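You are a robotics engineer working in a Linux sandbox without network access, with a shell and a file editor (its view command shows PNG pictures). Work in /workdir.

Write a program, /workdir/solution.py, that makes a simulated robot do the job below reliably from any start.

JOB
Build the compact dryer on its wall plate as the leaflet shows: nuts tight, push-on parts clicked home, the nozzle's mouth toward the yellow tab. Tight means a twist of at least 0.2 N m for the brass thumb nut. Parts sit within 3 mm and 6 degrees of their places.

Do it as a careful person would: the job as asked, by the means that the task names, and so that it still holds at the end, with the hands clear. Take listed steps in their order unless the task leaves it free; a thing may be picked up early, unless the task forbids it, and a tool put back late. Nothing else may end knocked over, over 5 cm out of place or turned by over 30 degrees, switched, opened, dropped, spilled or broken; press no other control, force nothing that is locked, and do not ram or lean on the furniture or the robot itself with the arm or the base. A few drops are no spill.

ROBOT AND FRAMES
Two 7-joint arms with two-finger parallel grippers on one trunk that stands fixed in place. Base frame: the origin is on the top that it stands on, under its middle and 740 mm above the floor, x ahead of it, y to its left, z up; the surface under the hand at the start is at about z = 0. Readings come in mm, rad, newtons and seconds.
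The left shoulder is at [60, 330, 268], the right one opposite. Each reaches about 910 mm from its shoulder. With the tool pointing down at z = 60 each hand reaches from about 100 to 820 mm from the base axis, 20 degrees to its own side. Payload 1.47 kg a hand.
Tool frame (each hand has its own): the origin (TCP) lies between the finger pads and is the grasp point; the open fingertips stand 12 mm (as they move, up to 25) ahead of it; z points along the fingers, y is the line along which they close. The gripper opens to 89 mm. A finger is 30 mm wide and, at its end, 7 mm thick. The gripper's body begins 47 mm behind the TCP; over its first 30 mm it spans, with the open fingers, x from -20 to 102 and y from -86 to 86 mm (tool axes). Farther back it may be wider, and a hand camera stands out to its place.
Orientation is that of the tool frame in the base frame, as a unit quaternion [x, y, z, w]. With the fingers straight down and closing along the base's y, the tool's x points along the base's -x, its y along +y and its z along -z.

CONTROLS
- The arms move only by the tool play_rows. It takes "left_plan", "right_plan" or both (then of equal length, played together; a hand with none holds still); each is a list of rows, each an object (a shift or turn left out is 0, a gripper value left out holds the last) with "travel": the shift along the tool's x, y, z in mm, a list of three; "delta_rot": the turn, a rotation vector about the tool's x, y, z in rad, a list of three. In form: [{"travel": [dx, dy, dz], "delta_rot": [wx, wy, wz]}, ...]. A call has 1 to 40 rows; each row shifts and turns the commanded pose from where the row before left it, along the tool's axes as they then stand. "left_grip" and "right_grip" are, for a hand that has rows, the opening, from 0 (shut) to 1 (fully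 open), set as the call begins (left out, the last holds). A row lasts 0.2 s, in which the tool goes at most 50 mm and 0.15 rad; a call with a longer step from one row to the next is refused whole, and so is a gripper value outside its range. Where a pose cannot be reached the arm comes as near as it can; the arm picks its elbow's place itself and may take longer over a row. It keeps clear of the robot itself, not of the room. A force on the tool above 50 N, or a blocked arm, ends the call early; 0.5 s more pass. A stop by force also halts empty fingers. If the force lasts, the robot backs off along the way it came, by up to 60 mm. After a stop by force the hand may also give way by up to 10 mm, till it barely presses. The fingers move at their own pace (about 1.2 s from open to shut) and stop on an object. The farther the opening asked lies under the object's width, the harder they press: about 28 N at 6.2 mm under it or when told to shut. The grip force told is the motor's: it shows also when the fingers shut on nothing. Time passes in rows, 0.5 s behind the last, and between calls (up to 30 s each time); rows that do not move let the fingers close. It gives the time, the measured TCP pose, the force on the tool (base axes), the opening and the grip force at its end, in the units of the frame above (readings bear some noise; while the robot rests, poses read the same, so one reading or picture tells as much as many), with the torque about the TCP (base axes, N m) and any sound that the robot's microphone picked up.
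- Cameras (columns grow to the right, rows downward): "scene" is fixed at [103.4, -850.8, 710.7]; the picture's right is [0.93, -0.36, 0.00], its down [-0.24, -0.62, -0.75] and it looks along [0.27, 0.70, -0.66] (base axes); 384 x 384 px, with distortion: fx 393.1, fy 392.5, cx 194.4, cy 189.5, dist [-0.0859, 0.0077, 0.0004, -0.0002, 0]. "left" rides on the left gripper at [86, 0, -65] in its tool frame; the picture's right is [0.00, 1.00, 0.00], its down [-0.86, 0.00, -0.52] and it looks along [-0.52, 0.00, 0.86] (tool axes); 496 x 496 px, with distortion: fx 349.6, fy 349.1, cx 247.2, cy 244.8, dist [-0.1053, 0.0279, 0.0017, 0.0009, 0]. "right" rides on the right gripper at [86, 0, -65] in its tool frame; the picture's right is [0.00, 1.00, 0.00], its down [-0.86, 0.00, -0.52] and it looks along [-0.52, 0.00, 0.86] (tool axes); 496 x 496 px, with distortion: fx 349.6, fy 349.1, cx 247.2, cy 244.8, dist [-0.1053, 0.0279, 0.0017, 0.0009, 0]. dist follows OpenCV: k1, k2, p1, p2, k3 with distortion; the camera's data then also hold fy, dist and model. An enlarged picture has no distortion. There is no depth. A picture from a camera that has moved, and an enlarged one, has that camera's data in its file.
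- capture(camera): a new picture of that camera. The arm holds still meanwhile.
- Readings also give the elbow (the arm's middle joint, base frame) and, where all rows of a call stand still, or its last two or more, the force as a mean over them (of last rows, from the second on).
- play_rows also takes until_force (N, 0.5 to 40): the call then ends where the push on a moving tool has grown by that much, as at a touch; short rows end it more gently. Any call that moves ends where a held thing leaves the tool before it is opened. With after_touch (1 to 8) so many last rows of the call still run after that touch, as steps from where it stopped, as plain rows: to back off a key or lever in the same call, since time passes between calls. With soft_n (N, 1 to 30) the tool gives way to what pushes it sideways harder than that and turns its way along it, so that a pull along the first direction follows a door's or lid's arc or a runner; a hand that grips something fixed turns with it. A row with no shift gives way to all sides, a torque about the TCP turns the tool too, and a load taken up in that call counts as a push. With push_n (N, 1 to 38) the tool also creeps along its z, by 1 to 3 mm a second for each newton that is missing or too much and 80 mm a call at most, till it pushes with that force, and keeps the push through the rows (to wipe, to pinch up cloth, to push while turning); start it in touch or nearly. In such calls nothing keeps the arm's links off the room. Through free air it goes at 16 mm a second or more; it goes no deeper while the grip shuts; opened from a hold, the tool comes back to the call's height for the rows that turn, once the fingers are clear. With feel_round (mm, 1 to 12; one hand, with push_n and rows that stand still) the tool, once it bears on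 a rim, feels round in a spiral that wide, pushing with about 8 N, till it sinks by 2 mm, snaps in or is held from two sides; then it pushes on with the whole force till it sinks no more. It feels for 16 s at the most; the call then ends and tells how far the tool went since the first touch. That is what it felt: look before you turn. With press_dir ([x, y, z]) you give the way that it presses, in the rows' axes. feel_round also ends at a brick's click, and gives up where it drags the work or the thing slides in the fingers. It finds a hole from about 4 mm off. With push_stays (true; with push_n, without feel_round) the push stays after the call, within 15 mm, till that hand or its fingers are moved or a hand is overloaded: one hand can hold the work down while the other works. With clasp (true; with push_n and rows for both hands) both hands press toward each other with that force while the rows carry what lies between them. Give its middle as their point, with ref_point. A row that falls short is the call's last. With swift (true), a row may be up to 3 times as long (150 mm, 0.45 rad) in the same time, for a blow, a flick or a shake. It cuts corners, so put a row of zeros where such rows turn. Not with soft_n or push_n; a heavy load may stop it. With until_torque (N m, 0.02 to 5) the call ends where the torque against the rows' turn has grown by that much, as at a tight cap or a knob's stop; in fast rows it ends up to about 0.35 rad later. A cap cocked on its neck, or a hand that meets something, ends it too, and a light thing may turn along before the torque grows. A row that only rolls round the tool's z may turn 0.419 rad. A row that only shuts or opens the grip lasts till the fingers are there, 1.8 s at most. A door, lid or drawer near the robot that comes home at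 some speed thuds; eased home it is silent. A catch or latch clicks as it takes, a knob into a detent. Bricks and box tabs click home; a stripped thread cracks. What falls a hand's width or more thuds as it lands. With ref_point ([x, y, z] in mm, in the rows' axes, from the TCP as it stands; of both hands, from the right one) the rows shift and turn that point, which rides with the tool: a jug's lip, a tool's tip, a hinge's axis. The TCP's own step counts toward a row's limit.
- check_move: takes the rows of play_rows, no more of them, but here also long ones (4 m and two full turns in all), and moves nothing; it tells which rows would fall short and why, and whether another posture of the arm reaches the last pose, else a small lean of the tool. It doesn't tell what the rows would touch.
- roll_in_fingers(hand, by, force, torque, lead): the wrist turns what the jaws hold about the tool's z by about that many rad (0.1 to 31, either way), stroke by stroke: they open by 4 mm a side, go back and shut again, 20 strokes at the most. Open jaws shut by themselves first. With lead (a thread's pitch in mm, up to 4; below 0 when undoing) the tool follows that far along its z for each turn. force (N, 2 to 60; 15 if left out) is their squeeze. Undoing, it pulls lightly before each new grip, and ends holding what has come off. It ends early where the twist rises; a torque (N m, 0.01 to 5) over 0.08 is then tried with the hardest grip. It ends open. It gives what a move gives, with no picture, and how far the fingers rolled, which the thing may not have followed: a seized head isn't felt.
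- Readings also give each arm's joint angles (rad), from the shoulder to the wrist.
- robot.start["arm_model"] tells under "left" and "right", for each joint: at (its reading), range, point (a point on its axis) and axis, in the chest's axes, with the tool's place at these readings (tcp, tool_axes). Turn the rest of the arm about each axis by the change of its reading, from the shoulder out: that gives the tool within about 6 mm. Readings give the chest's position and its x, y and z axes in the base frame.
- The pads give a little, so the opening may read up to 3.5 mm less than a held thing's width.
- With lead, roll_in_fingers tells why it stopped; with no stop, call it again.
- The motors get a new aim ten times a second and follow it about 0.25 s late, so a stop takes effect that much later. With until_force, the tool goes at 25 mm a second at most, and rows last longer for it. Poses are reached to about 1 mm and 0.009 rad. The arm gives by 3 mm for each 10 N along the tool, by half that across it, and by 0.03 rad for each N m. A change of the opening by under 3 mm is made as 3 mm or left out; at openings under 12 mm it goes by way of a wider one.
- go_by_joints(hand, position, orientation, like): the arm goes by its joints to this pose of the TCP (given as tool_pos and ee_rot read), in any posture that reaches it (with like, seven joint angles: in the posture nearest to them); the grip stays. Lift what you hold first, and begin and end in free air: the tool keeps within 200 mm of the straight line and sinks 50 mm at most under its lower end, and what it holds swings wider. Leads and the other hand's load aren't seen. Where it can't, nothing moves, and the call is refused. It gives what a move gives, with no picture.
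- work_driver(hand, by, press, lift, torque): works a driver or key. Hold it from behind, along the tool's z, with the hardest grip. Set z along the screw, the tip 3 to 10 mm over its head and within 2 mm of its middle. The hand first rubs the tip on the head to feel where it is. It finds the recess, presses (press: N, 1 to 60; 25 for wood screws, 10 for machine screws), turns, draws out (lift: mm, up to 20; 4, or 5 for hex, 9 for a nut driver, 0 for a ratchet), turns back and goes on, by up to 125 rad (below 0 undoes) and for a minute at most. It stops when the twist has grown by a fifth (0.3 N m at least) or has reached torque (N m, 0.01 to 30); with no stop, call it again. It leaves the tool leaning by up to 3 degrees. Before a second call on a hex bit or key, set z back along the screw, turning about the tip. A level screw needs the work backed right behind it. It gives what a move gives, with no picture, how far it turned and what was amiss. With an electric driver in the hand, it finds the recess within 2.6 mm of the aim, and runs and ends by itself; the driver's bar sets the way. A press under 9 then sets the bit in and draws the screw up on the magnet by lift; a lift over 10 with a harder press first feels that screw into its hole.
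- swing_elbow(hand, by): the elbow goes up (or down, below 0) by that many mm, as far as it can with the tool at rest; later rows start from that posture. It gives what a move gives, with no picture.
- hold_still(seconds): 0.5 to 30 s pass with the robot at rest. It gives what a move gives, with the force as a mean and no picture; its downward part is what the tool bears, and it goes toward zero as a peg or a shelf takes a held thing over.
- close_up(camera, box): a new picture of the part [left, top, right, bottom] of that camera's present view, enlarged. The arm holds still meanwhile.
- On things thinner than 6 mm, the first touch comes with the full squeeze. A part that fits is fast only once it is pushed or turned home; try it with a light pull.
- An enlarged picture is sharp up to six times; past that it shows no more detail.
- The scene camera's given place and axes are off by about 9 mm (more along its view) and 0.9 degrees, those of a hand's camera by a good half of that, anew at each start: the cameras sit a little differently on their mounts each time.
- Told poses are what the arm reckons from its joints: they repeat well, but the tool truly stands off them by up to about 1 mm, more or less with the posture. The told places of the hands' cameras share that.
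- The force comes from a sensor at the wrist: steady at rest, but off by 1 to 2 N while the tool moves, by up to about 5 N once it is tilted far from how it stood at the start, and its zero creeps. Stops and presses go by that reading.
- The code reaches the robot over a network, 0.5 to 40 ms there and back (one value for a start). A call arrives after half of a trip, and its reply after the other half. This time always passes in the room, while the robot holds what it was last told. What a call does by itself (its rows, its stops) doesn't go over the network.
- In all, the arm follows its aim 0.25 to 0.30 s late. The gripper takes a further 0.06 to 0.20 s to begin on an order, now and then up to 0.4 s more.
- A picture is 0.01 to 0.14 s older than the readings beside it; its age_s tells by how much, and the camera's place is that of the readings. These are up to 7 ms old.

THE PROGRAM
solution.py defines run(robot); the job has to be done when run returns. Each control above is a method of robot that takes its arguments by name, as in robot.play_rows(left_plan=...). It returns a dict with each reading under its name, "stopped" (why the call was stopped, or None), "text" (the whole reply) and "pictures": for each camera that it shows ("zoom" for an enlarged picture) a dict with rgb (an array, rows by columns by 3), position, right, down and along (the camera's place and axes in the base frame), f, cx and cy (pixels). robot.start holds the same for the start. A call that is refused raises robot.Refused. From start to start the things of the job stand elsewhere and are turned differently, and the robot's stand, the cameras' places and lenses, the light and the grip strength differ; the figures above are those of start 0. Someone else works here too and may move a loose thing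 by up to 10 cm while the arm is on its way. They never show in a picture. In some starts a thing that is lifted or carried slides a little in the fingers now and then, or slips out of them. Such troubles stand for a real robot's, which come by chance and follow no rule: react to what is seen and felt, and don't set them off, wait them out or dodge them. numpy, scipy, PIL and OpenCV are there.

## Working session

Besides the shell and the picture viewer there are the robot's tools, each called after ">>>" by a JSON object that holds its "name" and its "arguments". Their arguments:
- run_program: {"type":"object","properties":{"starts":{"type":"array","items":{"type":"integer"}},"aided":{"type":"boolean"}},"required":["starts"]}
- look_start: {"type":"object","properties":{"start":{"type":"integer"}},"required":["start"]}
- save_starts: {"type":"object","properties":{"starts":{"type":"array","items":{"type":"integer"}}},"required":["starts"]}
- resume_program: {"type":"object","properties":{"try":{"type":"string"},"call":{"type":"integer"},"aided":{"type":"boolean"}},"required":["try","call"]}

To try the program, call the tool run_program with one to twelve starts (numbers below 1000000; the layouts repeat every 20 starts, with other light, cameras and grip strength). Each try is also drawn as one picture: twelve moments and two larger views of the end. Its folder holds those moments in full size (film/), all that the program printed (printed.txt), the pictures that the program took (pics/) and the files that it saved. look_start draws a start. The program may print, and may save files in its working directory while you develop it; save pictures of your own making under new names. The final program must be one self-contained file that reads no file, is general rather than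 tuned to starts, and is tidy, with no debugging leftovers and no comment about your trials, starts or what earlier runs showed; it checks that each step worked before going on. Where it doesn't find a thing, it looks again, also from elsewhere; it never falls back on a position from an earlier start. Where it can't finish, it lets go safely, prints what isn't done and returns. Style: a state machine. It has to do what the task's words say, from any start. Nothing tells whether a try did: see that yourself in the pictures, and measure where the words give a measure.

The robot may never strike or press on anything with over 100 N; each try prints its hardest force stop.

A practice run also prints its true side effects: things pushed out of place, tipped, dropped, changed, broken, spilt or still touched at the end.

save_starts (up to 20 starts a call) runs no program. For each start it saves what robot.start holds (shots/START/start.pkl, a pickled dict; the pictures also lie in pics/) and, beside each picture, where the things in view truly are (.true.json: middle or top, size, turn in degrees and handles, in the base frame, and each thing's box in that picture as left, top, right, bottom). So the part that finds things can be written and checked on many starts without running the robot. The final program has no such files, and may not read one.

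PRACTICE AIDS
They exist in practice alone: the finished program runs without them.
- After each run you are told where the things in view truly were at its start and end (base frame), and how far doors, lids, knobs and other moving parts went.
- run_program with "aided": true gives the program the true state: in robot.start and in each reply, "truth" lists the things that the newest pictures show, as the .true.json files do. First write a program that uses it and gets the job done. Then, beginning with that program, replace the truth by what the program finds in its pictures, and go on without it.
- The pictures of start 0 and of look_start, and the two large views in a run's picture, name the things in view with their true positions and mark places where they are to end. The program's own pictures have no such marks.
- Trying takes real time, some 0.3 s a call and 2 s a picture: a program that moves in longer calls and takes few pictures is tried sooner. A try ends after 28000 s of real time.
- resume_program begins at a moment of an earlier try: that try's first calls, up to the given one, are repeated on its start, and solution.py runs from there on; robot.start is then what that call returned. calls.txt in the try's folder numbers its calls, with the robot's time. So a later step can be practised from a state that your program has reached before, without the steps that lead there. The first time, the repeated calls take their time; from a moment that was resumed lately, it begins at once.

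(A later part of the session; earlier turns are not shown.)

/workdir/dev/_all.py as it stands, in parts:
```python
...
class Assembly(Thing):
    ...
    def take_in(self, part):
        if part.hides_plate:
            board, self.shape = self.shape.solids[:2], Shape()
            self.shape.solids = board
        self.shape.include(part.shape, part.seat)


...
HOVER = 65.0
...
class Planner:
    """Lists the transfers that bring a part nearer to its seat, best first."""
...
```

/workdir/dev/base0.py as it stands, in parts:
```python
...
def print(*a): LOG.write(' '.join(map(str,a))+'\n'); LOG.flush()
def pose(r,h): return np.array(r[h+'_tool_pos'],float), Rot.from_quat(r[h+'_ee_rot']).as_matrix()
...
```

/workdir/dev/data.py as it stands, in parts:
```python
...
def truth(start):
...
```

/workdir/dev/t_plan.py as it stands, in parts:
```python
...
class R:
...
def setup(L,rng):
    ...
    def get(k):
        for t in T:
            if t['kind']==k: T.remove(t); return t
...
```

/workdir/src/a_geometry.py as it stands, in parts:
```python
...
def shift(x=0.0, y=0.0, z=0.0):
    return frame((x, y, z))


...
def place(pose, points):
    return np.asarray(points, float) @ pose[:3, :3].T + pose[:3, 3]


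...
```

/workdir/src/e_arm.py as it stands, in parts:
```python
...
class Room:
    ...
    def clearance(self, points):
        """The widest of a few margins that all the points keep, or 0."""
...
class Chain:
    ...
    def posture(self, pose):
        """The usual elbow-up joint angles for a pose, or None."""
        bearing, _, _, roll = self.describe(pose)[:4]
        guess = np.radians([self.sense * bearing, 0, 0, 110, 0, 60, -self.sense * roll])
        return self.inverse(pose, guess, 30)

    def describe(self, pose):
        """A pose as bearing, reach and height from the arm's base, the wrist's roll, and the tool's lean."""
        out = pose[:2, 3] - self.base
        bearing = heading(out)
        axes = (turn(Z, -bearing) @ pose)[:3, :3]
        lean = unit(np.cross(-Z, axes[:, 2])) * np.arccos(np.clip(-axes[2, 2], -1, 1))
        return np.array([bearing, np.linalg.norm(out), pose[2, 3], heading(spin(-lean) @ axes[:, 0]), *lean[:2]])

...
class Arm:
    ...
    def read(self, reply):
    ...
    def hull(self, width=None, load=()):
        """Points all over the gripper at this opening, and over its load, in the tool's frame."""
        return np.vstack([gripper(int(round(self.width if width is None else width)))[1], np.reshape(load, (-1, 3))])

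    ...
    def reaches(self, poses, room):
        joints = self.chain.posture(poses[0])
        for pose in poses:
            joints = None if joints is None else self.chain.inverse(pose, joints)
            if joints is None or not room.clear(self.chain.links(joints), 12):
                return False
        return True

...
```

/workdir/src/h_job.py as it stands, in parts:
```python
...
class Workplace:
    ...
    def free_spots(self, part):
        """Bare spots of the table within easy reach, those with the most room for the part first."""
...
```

```bash
cd /workdir; sed -n 726,800p runs/024_start22/log.txt | cut -c1-220; grep -n "^leaflet\|^calibrated" runs/024_start22/log.txt
```

```text
DROPPING motor [406.69  86.08 118.39]
  #392 t582.7 play r plan=2 grip=0.63 [406.5, 85.9, 131.8] F [0.1, 0.4, -0.6] w 55.9 e527 
SETBACK dropped on purpose wall 384 cpu 55 TRUE [405.0, 72.0, 37.0] [-66.0]
STATE recover motor
  #393 t584.1 play r plan=2 grip=0.38 [406.4, 85.9, 131.8] F [-0.1, 0.3, -0.5] w 34.0 e527 
STATE back_off motor
  #394 t585.4 play r plan=2 grip=0.61 [406.4, 85.9, 131.7] F [0.0, 0.3, -0.6] w 54.0 e527 
  #396 t586.6 play r plan=3 [405.1, 84.9, 197.5] F [0.1, 0.3, -0.3] w 54.0 e539 
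STATE survey motor
  #398 t588.6 play r plan=7 [381.6, 54.5, 419.6] F [0.6, 0.2, -0.8] w 54.0 e562 
  miss [ 0.93 -0.37 -0.72] [0.01 0.21 0.21]
  #399 t590.2 play r plan=2 grip=1.0 [381.7, 54.7, 419.6] F [0.4, 0.0, -0.9] w 88.8 e562 
shows motor 0.18 0.71 [756.98 259.15  23.  ] -0.0
  ov072
  #403 t594.8 play r plan=14 [526.9, -329.4, 423.9] F [0.3, 0.1, -0.4] w 88.8 e565 
  miss [ 1.38 -0.1  -1.17] [ 0.2   0.36 -0.09]
  #404 t598.2 play r plan=14 [337.8, -659.4, 429.9] F [0.2, 0.4, -0.4] w 88.8 e564 
  miss [ 1.4 -0.  -0.1] [0.2  0.16 0.1 ]
  #406 t601.6 play l plan=14 [564.9, 538.1, 311.6] F [0.3, 0.1, -0.2] w 88.8 e558 
  miss [ 0.53  0.69 -1.08] [-0.18  0.12  0.1 ]
  #407 t604.9 play l plan=14 [718.1, 269.1, 194.3] F [0.0, 0.7, -0.3] w 88.8 e513 
  miss [ 0.09  0.24 -1.02] [0.22 0.11 0.34]
  #410 t609.1 play l plan=13 [713.1, 242.3, 205.1] F [-0.9, -1.0, -0.1] w 88.8 e515 stops so far: 1, the hardest at 57 N | stopped in row 12 (left hand): the force on the tool passed its limit at 57 N (the readings are f
SETBACK the left arm did not get there: stopped in row 12 (left hand): the force on the tool passed its limit at 57 N (the readings are from after the stop); the commanded pose is now the measured one wall 399 cpu 58 TRU
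STATE recover motor
STATE back_off motor
  #412 t610.2 play l plan=3 [691.4, 253.7, 264.6] F [0.0, 0.1, -0.5] w 88.8 e532 stops so far: 1, the hardest at 57 N
STATE survey motor
  #414 t612.7 play l plan=9 [536.5, 147.3, 342.1] F [0.1, 0.2, -0.1] w 88.8 e565 stops so far: 1, the hardest at 57 N
  miss [ 0.72  0.12 -0.36] [ 0.38 -0.03  0.07]
  #415 t615.0 play l plan=9 [373.8, 109.6, 419.9] F [0.2, 0.2, -0.4] w 88.8 e520 stops so far: 1, the hardest at 57 N
  miss [ 0.32  0.31 -0.42] [ 0.03 -0.04  0.25]
shows motor 0.13 0.62 [756.62 243.96  23.  ] 0.0
  ov073
  #419 t618.9 play l plan=11 [571.9, 161.6, 320.0] F [0.2, -0.2, 0.1] w 88.8 e566 stops so far: 1, the hardest at 57 N
  miss [ 1.24 -0.17 -0.1 ] [ 0.09 -0.05  0.15]
  #420 t621.7 play l plan=11 [722.1, 278.9, 194.7] F [-0.1, 0.3, -0.2] w 88.8 e514 stops so far: 1, the hardest at 57 N
  miss [ 0.21 -0.07 -0.62] [ 0.04  0.32 -0.15]
  #423 t624.1 play l plan=8 [723.3, 269.1, 191.4] F [-40.1, 21.6, -6.5] w 87.7 e497 stops so far: 1, the hardest at 57 N
SETBACK the left arm did not get there: it fell short wall 408 cpu 59 TRUE [405.0, 72.0, 37.0] [-66.0]
STATE recover motor
STATE back_off motor
  #425 t625.2 play l plan=3 [721.2, 259.5, 214.5] F [-0.2, 0.0, -0.1] w 88.8 e501 stops so far: 2, the hardest at 57 N | stopped in row 3 (left hand): the force on the tool passed its limit at 50 N (the readings are from
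STATE survey motor
  #427 t627.8 play l plan=10 [550.1, 146.2, 318.5] F [0.3, 0.1, 0.0] w 88.8 e565 stops so far: 2, the hardest at 57 N
  miss [-0.5   0.77  1.09] [ 0.33  0.49 -0.43]
  #428 t630.4 play l plan=10 [373.9, 111.1, 422.9] F [0.4, 0.1, 0.0] w 88.8 e521 stops so far: 2, the hardest at 57 N
  #429 t631.1 play l plan=1 [374.5, 109.1, 420.7] F [0.1, 0.0, -0.1] w 88.8 e520 stops so far: 2, the hardest at 57 N
  miss [ 1.02 -0.19  0.38] [-0.11  0.2  -0.31]
shows motor 0.03 0.56 [755.35 232.94  23.  ] 0.0
  ov074
  #433 t635.2 play l plan=11 [570.6, 160.7, 319.9] F [0.0, 0.1, -0.1] w 88.8 e566 stops so far: 2, the hardest at 57 N
  miss [ 0.49 -0.53 -0.29] [-0.36 -0.03  0.29]
  #434 t638.0 play l plan=11 [720.8, 276.4, 194.1] F [0.2, 0.3, -0.1] w 88.8 e515 stops so far: 2, the hardest at 57 N
  miss [-0.15 -1.1  -1.22] [-0.2   0.28 -0.06]
  #437 t641.8 play l plan=10 [719.2, 253.3, 202.6] F [-0.2, -1.6, 1.0] w 88.8 e515 stops so far: 3, the hardest at 58 N | stopped in row 8 (left hand): the force on the tool passed its limit at 58 N (the readings are fro
SETBACK the left arm did not get there: stopped in row 8 (left hand): the force on the tool passed its limit at 58 N (the readings are from after the stop); the commanded pose is now the measured one wall 422 cpu 62 TRUE
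STATE recover motor
STATE back_off motor
  #439 t643.0 play l plan=3 [694.1, 268.6, 258.6] F [0.0, -0.1, -0.6] w 88.8 e534 stops so far: 3, the hardest at 58 N
STATE survey motor
  #441 t645.6 play l plan=10 [553.4, 99.8, 342.7] F [0.4, 0.3, -0.6] w 88.8 e560 stops so far: 3, the hardest at 58 N
  miss [-0.54  0.79  1.01] [-0.08  0.18 -0.13]
  #442 t648.1 play l plan=9 [399.7, 17.2, 417.5] F [0.1, 0.0, -0.2] w 88.8 e566 stops so far: 3, the hardest at 58 N
  miss [-0.64  0.62  1.02] [-0.01  0.09 -0.02]
  #445 t650.0 play l plan=5 [372.9, 80.8, 327.5] F [0.0, 0.2, -0.3] w 88.8 e559 stops so far: 3, the hardest at 58 N
  miss [-0.53  0.98  1.18] [ 0.11 -0.08 -0.27]
  #448 t652.3 play l plan=8 [321.4, 54.1, 321.2] F [0.4, 0.0, -0.7] w 88.8 e560 stops so far: 3, the hardest at 58 N
  miss [-0.08  0.39  0.66] [ 0.19  0.02 -0.26]
  #449 t654.3 play l plan=7 [274.8, 39.3, 315.9] F [0.2, 0.0, -0.2] w 88.8 e561 stops so far: 3, the hardest at 58 N
  miss [-0.49  1.03  0.68] [-0.06  0.06 -0.11]
  #452 t657.5 play l plan=12 [357.9, 10.9, 315.2] F [0.3, 0.0, -0.6] w 88.8 e566 stops so far: 3, the hardest at 58 N
  miss [-0.16  0.77 -0.1 ] [-0.16  0.03 -0.01]
  #453 t660.2 play l plan=11 [441.9, -1.2, 315.0] F [0.1, 0.1, -0.4] w 88.8 e560 stops so far: 3, the hardest at 58 N
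  miss [ 0.23  0.85 -0.22] [ 0.06  0.23 -0.01]
17:leaflet 0.9617856 [645.76 -26.55 123.7 ] -0.24
32:calibrated left [np.float64(0.84), np.float64(0.82), np.float64(0.86), np.float64(0.77), np.float64(0.84)] [364.15  40.1   -0.  ] -0.23 [ 0.28 -3.52 -0.55] [-0.54  0.02 -0.19]
53:calibrated right [np.float64(0.85), np.float64(0.74), np.float64(0.82), np.float64(0.77), np.float64(0.83)] [364.62  40.89  -0.01] -0.04 [-0.85 -1.21  3.58] [-0.21 -0.29 -0.23]
```

View /workdir/runs/024_start22/film.png

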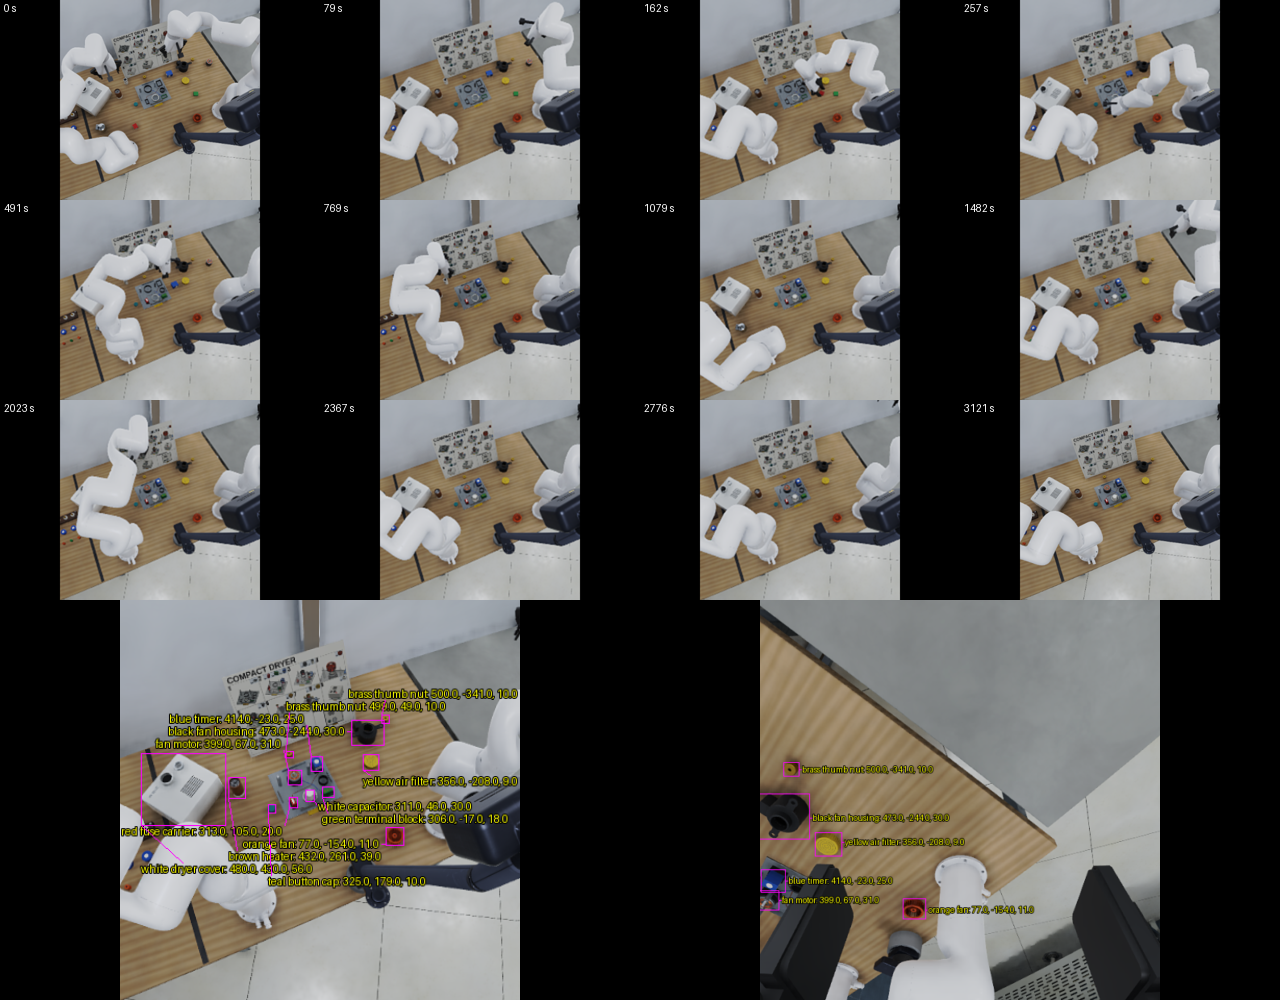

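```bash
cd /workdir; cat dev/data.py | head -60; cat dev/tools.py | head -40; cat dev/t_plan.py; python3 - <<'E'
import json,glob,numpy as np
for s in range(20):
    T={}
    for f in glob.glob(f'shots/{s}/pics/*.true.json')+glob.glob(f'shots/{s}/*.true.json'):
        d=json.load(open(f))
        d=d if isinstance(d,list) else d.get('things',d)
        for t in d:
            if 'centre' in t: T[t['name']+str(t['centre'])]=t
    L=list(T.values())
    if s==0: print(L[0]); print([t['name'] for t in L])
    pl=[t for t in L if 'plate' in t['name']]
    lf=[t for t in L if 'leaflet' in t['name']]
    P=np.array([t['centre'] for t in L if 'plate' not in t['name'] and 'leaflet' not in t['name']])
    print(s,len(L),pl and pl[0]['centre'],lf and lf[0]['centre'],P.min(0)[:2],P.max(0)[:2])
E
```

```text
exec(open('/workdir/dev/tools.py').read())
SHORT={'white capacitor':'capacitor','fan motor':'motor','black fan housing':'housing','blue timer':'timer','green terminal block':'terminal','red fuse carrier':'fuse','orange fan':'fan','brass thumb nut':'nut','yellow air filter':'filter','brown heater':'heater','white dryer cover':'cover','air nozzle':'nozzle','teal button cap':'button','dryer wall plate':'plate','dryer leaflet':'leaflet'}
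def truth(start):
    L=start%20; out={}
    def add(t):
        if t['name'] in SHORT: out[(SHORT[t['name']],tuple(t['centre']))]=dict(t,kind=SHORT[t['name']])
    for f in glob.glob(f'/workdir/shots/{L}/pics/*.true.json'):
        for t in json.load(open(f))['things']: add(t)
    for f in glob.glob('/workdir/runs/010_start*/survey.pkl'):
        if int(f.split('start')[1].split('/')[0])%20==L:
            for k,s,p,pic,tr in ld(f):
                if k=='wide':
                    for t in tr: add(t)
    return list(out.values())
def pic(f):
    p=json.load(open(f[:-4]+'.json')); p['rgb']=cv2.imread(f)[:,:,::-1].copy(); return p
def views_of(run,first=False):
    out=[]
    for f in sorted(glob.glob(f'/workdir/runs/{run}/pics/*.png')):
        if '/000_' in f and not first or 'scene' in f: continue
        v=View(pic(f)); v.file=f; v.kind=f.split('_')[-1][:-4]; v.tool=v.told@invert(CAMERA); v.blockers=[(gripper(89)[0],v.tool)]; out.append(v)
    return out
RUNS=['009_start0']+[f'010_start{k}' for k in range(20,30)]
def startof(run): return int(run.split('start')[1])
def ov(run,n):
    f=glob.glob(f'/workdir/runs/{run}*/ov/{n:03d}_*.pkl')[0]; d=ld(f); P=d['told']
    v=View(dict(rgb=cv2.imdecode(d['png'],1),f=d['focal'],cx=d['centre'][0],cy=d['centre'][1],position=P[:3,3],right=P[:3,0],down=P[:3,1],along=P[:3,2]),invert(P)@d['pose'])
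    v.d=d; v.tool=d['tool']; v.mount=invert(P)@d['pose']; v.blockers=[(gripper(int(round(d['width'])))[0],d['tool'])]; v.p=d['poses'][0] if d['poses'] else None
    return v
import sys,glob,pickle,json,os
_src=''.join(open(f).read() for f in sorted(glob.glob('/workdir/src/*.py')))
exec(compile(_src,'/workdir/dev/_all.py','exec'),globals()); open('/workdir/dev/_all.py','w').write(_src)
np.set_printoptions(precision=2,suppress=True,linewidth=200)
def ld(f): return pickle.load(open(f,'rb'))
def overlay(view,items,S=1.5,g=0.75,reach=0.8,dots=True):
    im=cv2.resize((255*(view.rgb[:,:,::-1]/255.)**g).astype('uint8'),None,fx=S,fy=S,interpolation=cv2.INTER_CUBIC)
    for shape,pose in items:
        m=Match(view,shape,pose,reach); px=(view.project(place(pose,m.points))+0.5)*S-0.5
        for p,s in zip(px,m.support()):
            cv2.circle(im,tuple((p*16).round().astype(int).tolist()),18,(0,255,0) if s>0.5 else (255,0,255),-1,cv2.LINE_AA,4)
    return im
def mont(ims,cols,size,out='/workdir/pics/a.png',labels=None):
    o=[]
    for k,i in enumerate(ims):
        s=size/max(i.shape[:2]); i=cv2.resize(i,None,fx=s,fy=s,interpolation=cv2.INTER_AREA if s<1 else cv2.INTER_CUBIC)
        c=np.zeros((size,size,3),'uint8'); c[:i.shape[0],:i.shape[1]]=i[:size,:size]
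        if labels: cv2.putText(c,str(labels[k]),(3,14),0,0.5,(0,0,0),3);cv2.putText(c,str(labels[k]),(3,14),0,0.5,(255,255,255),1)
        o.append(c)
    while len(o)%cols: o.append(o[0]*0)
    cv2.imwrite(out,np.vstack([np.hstack(o[i:i+cols]) for i in range(0,len(o),cols)]))
class Frozen(Shape):
    rec=[]; pos=None
    def count(s,l):
        if Frozen.pos is None: n=Shape.count(s,l); Frozen.rec.append(n); return n
        Frozen.pos+=1; return Frozen.rec[Frozen.pos-1]
def measure(build,dims,views,pose,free_mount=False,mount=np.eye(4),reaches=(3,2,1.5,1,.8,.6,.6),pdoubt=(5,5,.05,1e-4,1e-4,.1),ddoubt=1.0,jitter=False):
    """refine dims (dict) of build(Shape, dims)"""
    keys=list(dims); d0=np.array([dims[k] for k in keys],float); nd=len(keys)
    doubt=np.r_[np.full(nd,ddoubt),pdoubt,np.array([5,5,5,.02,.02,.02,.01])*(1 if free_mount else 1e-5)]
    grp=None
    if jitter:
        grp=[];eyes=[]
        for v in views:
            j=[i for i,e in enumerate(eyes) if np.linalg.norm(e-v.told[:3,3])<3]
            if not j: eyes.append(v.told[:3,3]); j=[len(eyes)-1]
            grp.append(j[0])
        doubt=np.r_[doubt,np.full(3*len(eyes),jitter)]
    vals=np.zeros(len(doubt)); f0=[v.focal for v in views]; cache={}
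    def shape_of(v):
exec(open('/workdir/dev/data.py').read())
import time
def log(*a): pass
class R:
    Refused=KeyError
    def __init__(s,L): s.start=ld(f'/workdir/shots/{L}/start.pkl')
KIND=['fuse','terminal','timer','motor','capacitor','fan','housing','nut','nut','heater','filter','cover','button','nozzle']
def setup(L,rng):
    job=Job(R(L)); T=truth(L)
    for a in job.arms: a.aim=a.pose=a.chain.aside; a.parked=True
    def get(k):
        for t in T:
            if t['kind']==k: T.remove(t); return t
    tk=lambda t:[v for k,v in t.items() if 'yaw' in k or 'turn' in k or 'deg' in k][0]
    t=get('plate'); job.plate.pose=shift(*t['centre'][:2])@turn(Z,tk(t)+90)@shift(8)
    t=get('leaflet'); job.leaflet.pose=shift(*t['centre'][:2])@turn(Z,tk(t)+90)@shift(-96) if t else job.plate.pose@shift(180)
    for p,k in zip(job.parts,KIND):
        t=get(k)
        if t is None: continue
        rest=min(p.rests[:3 if p.period==180 else 2],key=lambda r:abs(place(r[0],p.centre)[2]-t['centre'][2]))[0]
        p.pose=shift(*t['centre'][:2])@turn(Z,tk(t)+90 if rest[2,2]>.5 else rng.uniform(0,360))@rest
    py=job.plate.pose[1,3]
    job.bare={(x,y) for x in range(100,600,20) for y in range(-800,801,20) if py-530<y<py+440}
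    return job
def sim(L,seed):
    job=setup(L,np.random.default_rng(seed)); out=[]; t0=time.time()
    def travel(arm,goal,room,then=()):
        return arm.route(arm.chain.aside,goal,room,arm.hull(60)) is not None
    job.travel=travel; job.sight_plate=lambda *a:None
    for a in job.arms: a.look=lambda *a:None
    job.plate_seen_by=job.arm
    for p,k in zip(job.parts,KIND):
        if p.pose is None: p.fitted=True; job.plate.take_in(p); out.append(k+'?'); continue
        s=''
        for i in range(8):
            job.patience=20
            try: job.choose()
            except Setback as e: s+='FAIL@'+str(p.middle().round()); break
            tr=job.transfer; q=tr.part; pick=q.pose@tr.grip
            d=np.linalg.norm(place(pick,(0,0,-220))[:2]-tr.arm.chain.base*(1,-1))
            s+=(tr.arm.side[0].upper() if tr.final else tr.arm.side[0])+('' if q is p else f'[{q.name[:4]}]')+(f'({d:.0f})' if d<220 else '')
            if tr.final: break
            q.pose=tr.goal
        else: s+='LOOP'
        out.append(k[:4]+':'+s); p.pose=None; p.fitted=True; job.plate.take_in(p)
    print(L,seed,f'{time.time()-t0:.0f}s',' '.join(out),flush=True)
if __name__=='__main__':
    for L in map(int,sys.argv[2:]): sim(L,int(sys.argv[1]))
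{'name': 'white capacitor', 'centre': [221.0, 101.0, 26.0], 'size': [27.0, 27.0, 52.0], 'yaw': 28.0, 'tilt': 0, 'foot_top_z': [0.0, 52.0]}
['white capacitor', 'fan motor', 'black fan housing', 'blue timer', 'green terminal block', 'red fuse carrier', 'orange fan', 'brass thumb nut', 'brass thumb nut', 'yellow air filter', 'brown heater', 'white dryer cover', 'air nozzle', 'dryer wall plate', 'dryer leaflet']
0 15 [357.0, -10.0, 41.0] [633.0, -41.0, 133.0] [ 160. -515.] [487. 377.]
1 15 [357.0, -210.0, 41.0] [639.0, -260.0, 133.0] [  80. -670.] [581. 128.]
2 15 [357.0, 40.0, 41.0] [641.0, -31.0, 133.0] [ 186. -439.] [511. 437.]
3 16 [307.0, -10.0, 41.0] [589.0, -60.0, 133.0] [  74. -493.] [484. 388.]
4 16 [357.0, 90.0, 41.0] [645.0, 63.0, 133.0] [ 158. -310.] [559. 444.]
5 14 [357.0, 40.0, 41.0] [642.0, 38.0, 133.0] [ 165. -364.] [516. 421.]
6 16 [357.0, 190.0, 41.0] [649.0, 155.0, 133.0] [ 134. -282.] [639. 586.]
7 14 [357.0, 190.0, 41.0] [620.0, 218.0, 133.0] [ 202. -290.] [502. 577.]
8 16 [357.0, 90.0, 41.0] [649.0, 35.0, 133.0] [ 104. -381.] [531. 463.]
9 14 [357.0, -110.0, 41.0] [639.0, -160.0, 133.0] [ 142. -461.] [570. 283.]
10 16 [357.0, 90.0, 41.0] [620.0, 52.0, 133.0] [ 127. -344.] [467. 505.]
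11 14 [357.0, -10.0, 41.0] [644.0, -51.0, 133.0] [ 136. -505.] [516. 317.]
12 16 [357.0, -10.0, 41.0] [634.0, -20.0, 133.0] [ 161. -468.] [618. 340.]
13 15 [357.0, 190.0, 41.0] [635.0, 112.0, 133.0] [  60. -338.] [497. 534.]
14 16 [357.0, 90.0, 41.0] [639.0, 40.0, 133.0] [ 129. -344.] [528. 463.]
15 16 [357.0, 90.0, 41.0] [639.0, 40.0, 133.0] [  88. -314.] [585. 459.]
16 16 [357.0, 90.0, 41.0] [647.0, -43.0, 133.0] [ 117. -389.] [493. 439.]
17 16 [307.0, 90.0, 41.0] [589.0, 40.0, 133.0] [  67. -346.] [479. 508.]
18 16 [307.0, 40.0, 41.0] [591.0, -25.0, 133.0] [  66. -346.] [551. 472.]
19 14 [307.0, -10.0, 41.0] [593.0, -64.0, 133.0] [ 122. -423.] [520. 289.]
```

```bash
cd /workdir; python3 - <<'E'
exec(open('dev/data.py').read())
for L in range(20):
    T=truth(L)
    print(L,[(t['kind'],t['yaw'],t['size']) for t in T if t['kind'] in('plate','leaflet')], [(t['kind'][:4],t['centre'][:2]) for t in T if t['kind'] not in('plate','leaflet') and (t['centre'][0]>560 or t['centre'][0]<110)])
E
grep -n "transfer\|miss\|#5[34]" runs/024_start26/log.txt | sed -n '/#53/,/#55/p' | cut -c1-220 | head -40
```

```text
0 [('plate', -90.0, [204.0, 200.0, 82.0]), ('leaflet', -88.0, [420.0, 193.0, 265.0])] []
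1 [('plate', -90.0, [204.0, 200.0, 82.0]), ('leaflet', -90.0, [420.0, 193.0, 265.0])] [('filt', [80.0, -508.0]), ('cove', [581.0, 128.0])]
2 [('plate', -90.0, [204.0, 200.0, 82.0]), ('leaflet', -90.0, [420.0, 193.0, 265.0])] [('fan', [77.0, -154.0])]
3 [('leaflet', -90.0, [420.0, 193.0, 265.0]), ('plate', -90.0, [204.0, 200.0, 82.0])] [('time', [108.0, -9.0]), ('nut', [91.0, -187.0]), ('nut', [74.0, -109.0])]
4 [('plate', -90.0, [204.0, 200.0, 82.0]), ('leaflet', -90.0, [420.0, 193.0, 265.0])] []
5 [('plate', -90.0, [204.0, 200.0, 82.0]), ('leaflet', -88.0, [420.0, 193.0, 265.0])] [('fuse', [84.0, 128.0])]
6 [('plate', -90.0, [204.0, 200.0, 82.0]), ('leaflet', -90.0, [420.0, 193.0, 265.0])] [('heat', [639.0, 410.0])]
7 [('leaflet', -89.0, [420.0, 193.0, 265.0]), ('plate', -90.0, [204.0, 200.0, 82.0])] []
8 [('leaflet', -90.0, [420.0, 193.0, 265.0]), ('plate', -90.0, [204.0, 200.0, 82.0])] [('fuse', [104.0, 233.0])]
9 [('plate', -90.0, [204.0, 200.0, 82.0]), ('leaflet', -90.0, [420.0, 193.0, 265.0])] [('hous', [570.0, -461.0])]
10 [('plate', -90.0, [204.0, 200.0, 82.0]), ('leaflet', -90.0, [420.0, 193.0, 265.0])] []
11 [('leaflet', -91.0, [420.0, 193.0, 265.0]), ('plate', -90.0, [204.0, 200.0, 82.0])] []
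12 [('plate', -90.0, [204.0, 200.0, 82.0]), ('leaflet', -92.0, [420.0, 193.0, 265.0])] [('nut', [618.0, -290.0])]
13 [('leaflet', -89.0, [420.0, 193.0, 265.0]), ('plate', -90.0, [204.0, 200.0, 82.0])] [('moto', [60.0, -118.0])]
14 [('plate', -90.0, [204.0, 200.0, 82.0]), ('leaflet', -90.0, [420.0, 193.0, 265.0])] []
15 [('plate', -90.0, [204.0, 200.0, 82.0]), ('leaflet', -90.0, [420.0, 193.0, 265.0])] [('hous', [585.0, -296.0]), ('term', [88.0, -224.0])]
16 [('plate', -90.0, [204.0, 200.0, 82.0]), ('leaflet', -91.0, [420.0, 193.0, 265.0])] []
17 [('leaflet', -90.0, [420.0, 193.0, 265.0]), ('plate', -90.0, [204.0, 200.0, 82.0])] [('moto', [67.0, -171.0]), ('term', [87.0, -66.0]), ('nut', [84.0, -247.0])]
18 [('plate', -90.0, [204.0, 200.0, 82.0]), ('leaflet', -91.0, [420.0, 193.0, 265.0])] [('capa', [88.0, 6.0]), ('nut', [66.0, -215.0])]
19 [('leaflet', -91.0, [420.0, 193.0, 265.0]), ('plate', -90.0, [204.0, 200.0, 82.0])] []
58:  #53 t79.2 play r plan=13 [474.5, -83.3, 277.2] F [-0.1, 0.4, 0.0] w 88.8 e555 J[-1.3  0.3  1.9  2.  -0.2  1.1 -1.3] 
59:  miss [-0.03  0.92  0.28] [0.29 0.03 0.09]
60:  #54 t82.3 play r plan=13 [438.8, -337.6, 351.0] F [-1.0, 0.4, 0.1] w 88.8 e499 J[-2.3  0.8  2.5  2.3 -0.6  1.2 -0.2] 
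61:  miss [-0.37 -0.02 -0.49] [-0.   -0.04 -0.1 ]
63:  miss [ 0.19 -0.45 -0.12] [-0.08 -0.04  0.02]
69:  miss [ 0.29  1.05 -0.02] [-0.07  0.07 -0.07]
97:  miss [ 0.15  0.1  -0.36] [ 0.16 -0.17  0.05]
99:  miss [ 0.4 -0.5  0.1] [ 0.1  -0.05 -0.05]
102:  miss [0.5  0.1  0.45] [ 0.05  0.1  -0.1 ]
104:  miss [0.69 0.65 0.48] [ 0.08 -0.16  0.22]
112:  miss [ 0.39  1.15 -0.32] [-0.23  0.14  0.02]
117:missing []
121:  miss [ 0.48 -0.5   0.38] [ 0.07  0.21 -0.04]
123:  miss [0.82 0.11 0.2 ] [-0.07  0.09 -0.04]
124:transfer fuse carrier left False 32.0 58.0 pick [  18.2   275.99   27.4  -123.43    0.      0.  ] put [-44.27 558.73  27.4   -0.    -0.    -0.  ] [471.17 -48.54   7.  ]
132:  miss [0.03 0.15 0.28] [-0.   -0.   -0.08]
138:  miss [ 0.69 -0.44  0.32] [ 0.08 -0.24  0.05]
140:  miss [ 0.21 -0.08  1.32] [-0.06 -0.1   0.07]
142:  miss [ 0.36 -0.24  0.82] [-0.26 -0.02 -0.25]
148:  miss [ 0.16 -0.15  1.01] [ 0.08 -0.14 -0.15]
152:  miss [-0.34  0.44  0.  ] [ 0.    0.   -0.15]
156:  miss [ 0.12  0.25 -0.25] [-0.01 -0.06  0.08]
158:  miss [0.19 0.41 0.07] [ 0.05 -0.    0.31]
159:transfer fuse carrier left False 26.0 52.0 pick [-45.66 558.9   31.98 -88.61   0.61   0.01] put [-46.04 540.39  29.56  43.66   0.66  -0.69] [460. -60.   0.]
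167:  miss [-0.17  0.34  0.06] [-0.07 -0.01  0.01]
173:  miss [-0.22  0.69 -0.34] [ 0.02  0.05 -0.19]
175:  miss [0.58 0.34 0.86] [0.15 0.01 0.01]
177:  miss [-0.08 -0.74 -0.11] [ 0.09 -0.18 -0.03]
183:  miss [ 0.13 -0.22 -0.66] [-0.11  0.24  0.04]
187:  miss [-0.84 -0.21 -0.28] [ 0.05 -0.   -0.1 ]
191:  miss [ 0.2  -0.6  -0.38] [-0.11  0.23  0.2 ]
192:transfer fuse carrier left True 26 52 pick [-44.27 558.73  39.88  41.89   0.    -0.  ] put [-16.88 266.76  43.82 -73.09  -0.     0.  ] [315.16 252.53   3.94]
200:  miss [ 0.09 -0.33  0.11] [-0.11  0.23  0.41]
206:  miss [ 0.49  0.86 -0.09] [0.07 0.06 0.12]
208:  miss [0.74 0.6  0.49] [-0.2  -0.17 -0.19]
217:  miss [0.17 0.12 0.08] [-0.19 -0.13 -0.11]
225:  miss [-0.02 -0.1   0.42] [-0.13 -0.14 -0.15]
238:  miss [0.3 0.4 0. ] [-0. -0.  0.]
248:  miss [ 0.81  0.14 -0.75] [-0.08 -0.1  -0.04]
250:  miss [ 0.9 -0.3  0. ] [-0.05  0.1  -0.31]
```

```bash
cd /workdir; awk '/#505 /,/#552 /' runs/024_start26/log.txt | grep -v "^  miss\|^  ov" | cut -c1-200
```

```text
  #505 t765.1 play r plan=2 grip=0.17 [137.1, 41.5, 32.9] F [0.5, -0.6, -0.6] w 26.7 e542 
STATE carry capacitor
  #507 t766.8 play r plan=9 [150.5, 56.9, 95.4] F [0.7, -0.1, -0.4] w 14.7 e552 stopped in row 7 (right hand): the held thing left the tool; the commanded pose is now the measured one
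SETBACK the right arm did not get there: stopped in row 7 (right hand): the held thing left the tool; the commanded pose is now the measured one wall 522 cpu 109 TRUE [113.0, 74.0, 14.0] [87.0]
STATE recover capacitor
  #508 t767.7 play r plan=2 grip=0.17 [150.5, 57.0, 95.3] F [0.6, -0.2, -0.5] w 14.7 e552 
STATE back_off capacitor
  #509 t769.0 play r plan=2 grip=0.39 [150.5, 57.0, 95.3] F [0.6, -0.1, -0.9] w 34.8 e552 
  #511 t770.2 play r plan=3 [168.7, 63.8, 157.9] F [0.5, -0.6, -0.6] w 34.8 e559 
STATE survey capacitor
  #513 t773.6 play r plan=14 [137.7, 16.5, 419.9] F [-1.0, -0.4, -0.1] w 34.8 e497 
  #514 t775.4 play r plan=2 grip=1.0 [138.4, 17.0, 419.8] F [-0.8, -0.3, 0.0] w 88.5 e497 
shows capacitor 0.77 0.99 [113.63  83.01  13.51] 0.0
STATE choose capacitor
  #518 t779.9 play r plan=9 [139.9, 49.4, 255.9] F [0.4, -0.7, -0.3] w 88.5 e545 
  #519 t782.3 play r plan=9 [141.2, 82.0, 91.9] F [0.6, -0.9, -0.6] w 88.5 e550 
transfer capacitor right False 27.0 53.0 pick [ 81.9  416.95  31.44 -84.44   0.35   0.03] put [ 71.96 457.31  31.43   0.19  -0.     0.35] [207.97 124.75  13.5 ]
STATE inspect capacitor
inspect evidence 69.36 29.49 (np.float64(3.171285801639416), np.float64(0.0800008331022073))
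inspect 1.15 0.09
shows capacitor 0.73 1.0 [112.71  83.74  13.56] 0.0
STATE grasp capacitor
  #521 t784.3 play r plan=1 grip=0.6 [131.2, 83.3, 69.2] F [0.5, -0.6, -0.6] w 52.5 e545 
  #522 t787.0 play r plan=11 until_force=6 [117.7, 84.0, 31.6] F [1.0, -0.4, -0.1] w 52.5 e533 
grasp off 0.93 [ 0.35  0.71 -0.98]
  #524 t788.7 play r plan=2 grip=0.17 [117.7, 83.9, 31.6] F [0.9, -0.5, -0.2] w 26.7 e533 
STATE carry capacitor
  #526 t791.4 play r plan=10 [155.2, 95.4, 93.0] F [0.5, -0.3, -1.1] w 26.7 e539 
  #527 t793.9 play r plan=10 [201.6, 105.2, 45.6] F [0.5, 0.0, -0.9] w 26.7 e491 
STATE set_down capacitor
hold firm 0.86 [ 0.51  0.03 -0.09] [0.   0.12 0.33]
hold loose 0.86 [ 0.59  0.03 -0.2 ] [0.   0.18 0.33]
  #529 t794.8 play r plan=1 [201.2, 104.0, 37.7] F [0.6, 0.1, -1.3] w 26.7 e489 
  #530 t796.4 play r plan=10 until_force=2.5 [201.1, 103.8, 31.6] F [0.4, 0.4, 0.1] w 26.7 e486 stopped in row 6 (right hand): FORCE
  #531 t797.8 play r plan=2 grip=0.48 [201.1, 103.8, 31.6] F [0.5, -0.1, -0.4] w 42.3 e486 
  #532 t798.9 play r plan=3 [207.9, 124.9, 92.7] F [0.7, 0.1, -0.5] w 42.3 e497 
STATE survey capacitor
STATE choose capacitor
  #534 t803.3 play r plan=13 [455.7, -89.9, 204.2] F [0.3, -0.2, -0.4] w 42.3 e546 
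  #535 t806.5 play r plan=13 [500.2, -401.7, 317.1] F [0.1, -0.2, -0.9] w 42.3 e562 
  #536 t809.6 play r plan=13 [337.6, -658.8, 430.6] F [-0.2, -0.2, -0.2] w 42.3 e565 
  #538 t812.6 play l plan=12 [439.7, 407.5, 314.3] F [-0.1, 0.1, -0.5] w 88.8 e565 
  #539 t815.5 play l plan=12 [367.5, 174.1, 199.4] F [0.2, 0.1, -0.5] w 88.8 e564 
  #540 t818.5 play l plan=12 [186.3, 56.4, 85.2] F [0.0, 0.2, -0.6] w 88.8 e548 J[ 0.3  0.2  1.1  2.4 -0.5  1.3 -0.2] 
transfer capacitor left False 27.0 53.0 pick [-59.99 274.93  31.92 -47.86   0.45   0.41] put [-54.95 433.86  34.49   1.45   0.02  -0.96] [320. -40.   0.]
STATE inspect capacitor
inspect evidence 42.74 39.7 (np.float64(0.9029090281936692), np.float64(0.5959660356912297))
inspect 3.18 0.31
shows capacitor 0.57 1.0 [198.26 102.79  13.53] 0.0
STATE grasp capacitor
  #542 t820.6 play l plan=1 grip=0.6 [188.8, 73.3, 64.9] F [-0.1, 0.4, -0.5] w 52.8 e547 J[ 0.3  0.2  1.   2.4 -0.5  1.2 -0.2] 
  #543 t823.1 play l plan=10 until_force=6 [195.5, 94.6, 31.9] F [-0.1, 0.1, -0.8] w 52.8 e540 J[ 0.3  0.3  1.   2.5 -0.6  1.1 -0.1] 
grasp off 0.67 [-0.08  0.18 -0.19]
  #545 t824.8 play l plan=2 grip=0.17 [195.8, 94.3, 32.0] F [0.0, 0.5, -0.4] w 26.7 e540 J[ 0.3  0.3  1.   2.5 -0.6  1.1 -0.1] 
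STATE carry capacitor
  #547 t828.7 play l plan=15 [211.9, 75.7, 381.9] F [-0.3, 0.3, -0.9] w 26.7 e536 J[ 0.3 -0.6  0.7  2.  -0.   1.8 -0.8] 
  #548 t830.9 play l plan=15 [256.4, 24.8, 383.8] F [0.0, -0.3, -0.5] w 14.7 e500 heard: thud, thud, thud | stopped in row 9 (left hand): the held thing left the tool; the commanded pose is now the me
SETBACK the left arm did not get there: stopped in row 9 (left hand): the held thing left the tool; the commanded pose is now the measured one wall 556 cpu 115 TRUE [374.0, -371.0, 48.0] [8.0]
STATE recover capacitor
  #549 t831.8 play l plan=2 grip=0.17 [256.5, 25.0, 383.4] F [0.0, -0.4, -0.3] w 14.7 e500 
STATE back_off capacitor
  #550 t833.4 play l plan=2 grip=0.39 [256.5, 25.0, 383.4] F [0.0, -0.3, -0.3] w 34.8 e500 
STATE survey capacitor
  #552 t834.8 play l plan=3 [280.4, -49.2, 415.7] F [0.2, 0.1, -0.6] w 34.8 e556 
```

```bash
cd /workdir; grep -n "HUNT\|^hunted\|DROPPING" runs/024_start26/log.txt | cut -c1-160; ls runs/024_start26/ov/*hunt.jpg | tail -3 | xargs python3 dev/mont.py pics/a.png 3 420; cat dev/mont.py
```

```text
322:DROPPING terminal block [281.07 112.77  47.95]
557:HUNT 55 timer [247.12 103.83   0.  ] 20 30 TRUE [[255.0, 102.0, 16.0]]
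574:hunted timer 1.07 [253.2  104.19  17.35] [0.47 0.88 0.05] False
698:DROPPING motor [391.68 219.32  81.46]
771:HUNT 71 motor [363.23 189.85   0.  ] 125 82.0 TRUE [[406.0, 207.0, 38.0]]
788:hunted motor 0.92 [404.04 207.79  36.39] [ 0.38 -0.33  0.87] False
889:DROPPING capacitor [166.14  48.21  97.26]
1072:HUNT 93 capacitor [-169.52  138.86    0.  ] 20 30 TRUE [[376.0, -382.0, 13.0]]
1089:hunted capacitor 0.31 [-162.76  125.41   71.15] [ 0.62 -0.44 -0.65] False
1123:HUNT 97 capacitor [363.24 190.1    0.  ] 125 82.0 TRUE [[376.0, -382.0, 13.0]]
1140:hunted capacitor -0.17 [359.28 113.11   3.71] [-0.25  0.56  0.79] False
1166:HUNT 105 capacitor [413.99 794.75   0.  ] 20 30 TRUE [[376.0, -382.0, 13.0]]
1183:hunted capacitor -0.15 [404.06 774.66  10.02] [0.41 0.65 0.64] False
1199:HUNT 109 capacitor [414.25 742.5    0.  ] 20 30 TRUE [[376.0, -382.0, 13.0]]
1216:hunted capacitor 0.34 [417.63 735.31  40.3 ] [-0.12  0.16 -0.98] False
1232:HUNT 113 capacitor [601.12 670.96   0.  ] 20 30 TRUE [[376.0, -382.0, 13.0]]
1249:hunted capacitor -0.03 [611.46 669.53  22.98] [ 0.07  0.04 -1.  ] False
1272:HUNT 117 capacitor [-59.89 153.02   0.  ] 20 30 TRUE [[376.0, -382.0, 13.0]]
1289:hunted capacitor -0.11 [-76.25 132.69  11.75] [ 0.44 -0.66 -0.6 ] False
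1425:DROPPING fan [395.81 202.31  81.48]
1447:HUNT 132 fan [363.46 189.24   0.  ] 125 82.0 TRUE [[370.0, 187.0, 33.0]]
1464:hunted fan 0.95 [367.4 187.   31.7] [-0.67 -0.48  0.57] False
1594:DROPPING fan housing [ 358.08 -130.03   79.14]
1695:DROPPING thumb nut [382.23 164.76 114.7 ]
1717:HUNT 156 thumb nut [362.95 189.01   0.  ] 125 84.0 TRUE [[400.0, 2.0, 10.0], [360.0, 169.0, 14.0]]
1734:hunted thumb nut 0.87 [358.27 169.96   8.57] [-0.   -0.01 -1.  ] True
import sys, cv2, numpy as np, os
# mont.py out cols size files...
out,cols,size=sys.argv[1],int(sys.argv[2]),int(sys.argv[3]); ims=[]
for f in sys.argv[4:]:
    i=cv2.imread(f)
    if i is None: continue
    s=size/max(i.shape[:2]); i=cv2.resize(i,None,fx=s,fy=s,interpolation=cv2.INTER_AREA if s<1 else cv2.INTER_CUBIC)
    if os.environ.get('G'): i=(255*(i/255.)**float(os.environ['G'])).astype('uint8')
    c=np.zeros((size,size,3),'uint8'); c[:i.shape[0],:i.shape[1]]=i[:size,:size]
    cv2.putText(c,os.path.basename(f)[:-4],(3,14),0,0.5,(0,0,0),3);cv2.putText(c,os.path.basename(f)[:-4],(3,14),0,0.5,(255,255,255),1); ims.append(c)
while len(ims)%cols: ims.append(ims[0]*0)
cv2.imwrite(out,np.vstack([np.hstack(ims[i:i+cols]) for i in range(0,len(ims),cols)]))
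```

View /workdir/pics/a.png

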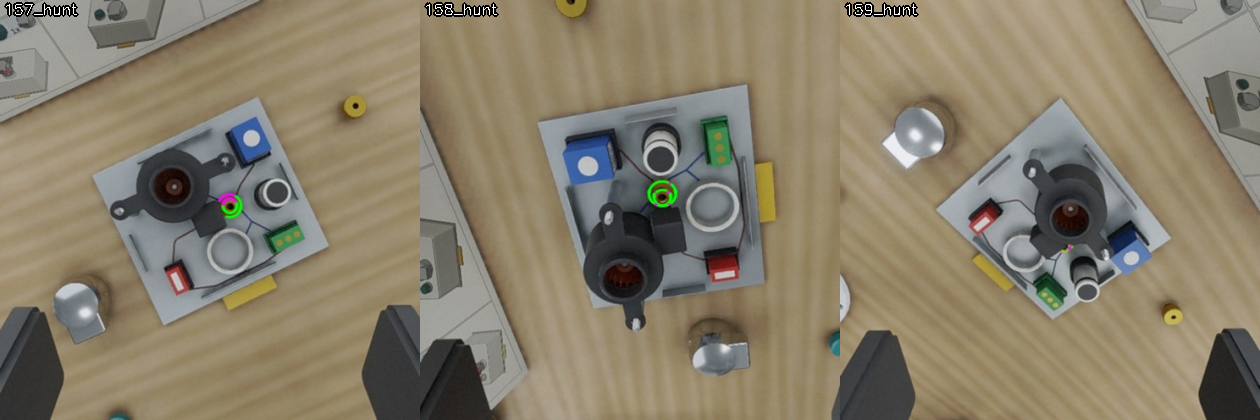

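```bash
cd /workdir; cat > dev/t_18.py <<'E'
import sys; sys.argv=sys.argv[:1]
__name__='x'
exec(open('/workdir/dev/t_plan.py').read())
job=setup(18,np.random.default_rng(0))
for p in job.parts[:4]: p.pose=None;p.fitted=True;job.plate.take_in(p)
part=job.parts[4]; print(part.pose)
room=job.room(part); pl=Planner(job.arms,part,job.plate.pose@part.seat,room,job.free_spots(part))
import collections
C=collections.Counter()
for righting in (True,False):
  for grips,up,merit in pl.grips(part.pose,righting):
    for arm in job.arms:
        for g,w in grips[:1]:
            tool=part.pose@g
            d=arm.chain.describe(tool)
            wrist = place(tool, [(0, 0, -220), (0, 0, -220 - HOVER)])[:, :2]
            fo=np.linalg.norm(wrist - arm.chain.base * (1, -1), axis=1).min()
            way = [tool @ shift(z=-back) for back in (0, 15, 35, HOVER)]
            cl=room.clearance(np.vstack([place(pose, arm.hull(w+12)) for pose in way]))
            j=arm.chain.posture(tool)
            if cl: print(righting,arm.side,d.round(1),tool[:3,2],round(fo),cl,j,arm.reaches(way[::3],room))
            C[righting,cl>0]+=1
print(C); print(job.arms[0].chain.limits)
E
python3 dev/t_18.py | head -70
```

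```text
[[-0.8 -0.6  0.  88. ]
 [ 0.6 -0.8  0.   6. ]
 [ 0.   0.   1.   0. ]
 [ 0.   0.   0.   1. ]]
Counter({(False, False): 432})
[[-3.05  3.05]
 [-2.02  2.06]
 [-3.05  3.05]
 [-0.05  3.16]
 [-3.05  3.05]
 [-1.66  3.11]
 [-3.05  3.05]]
```

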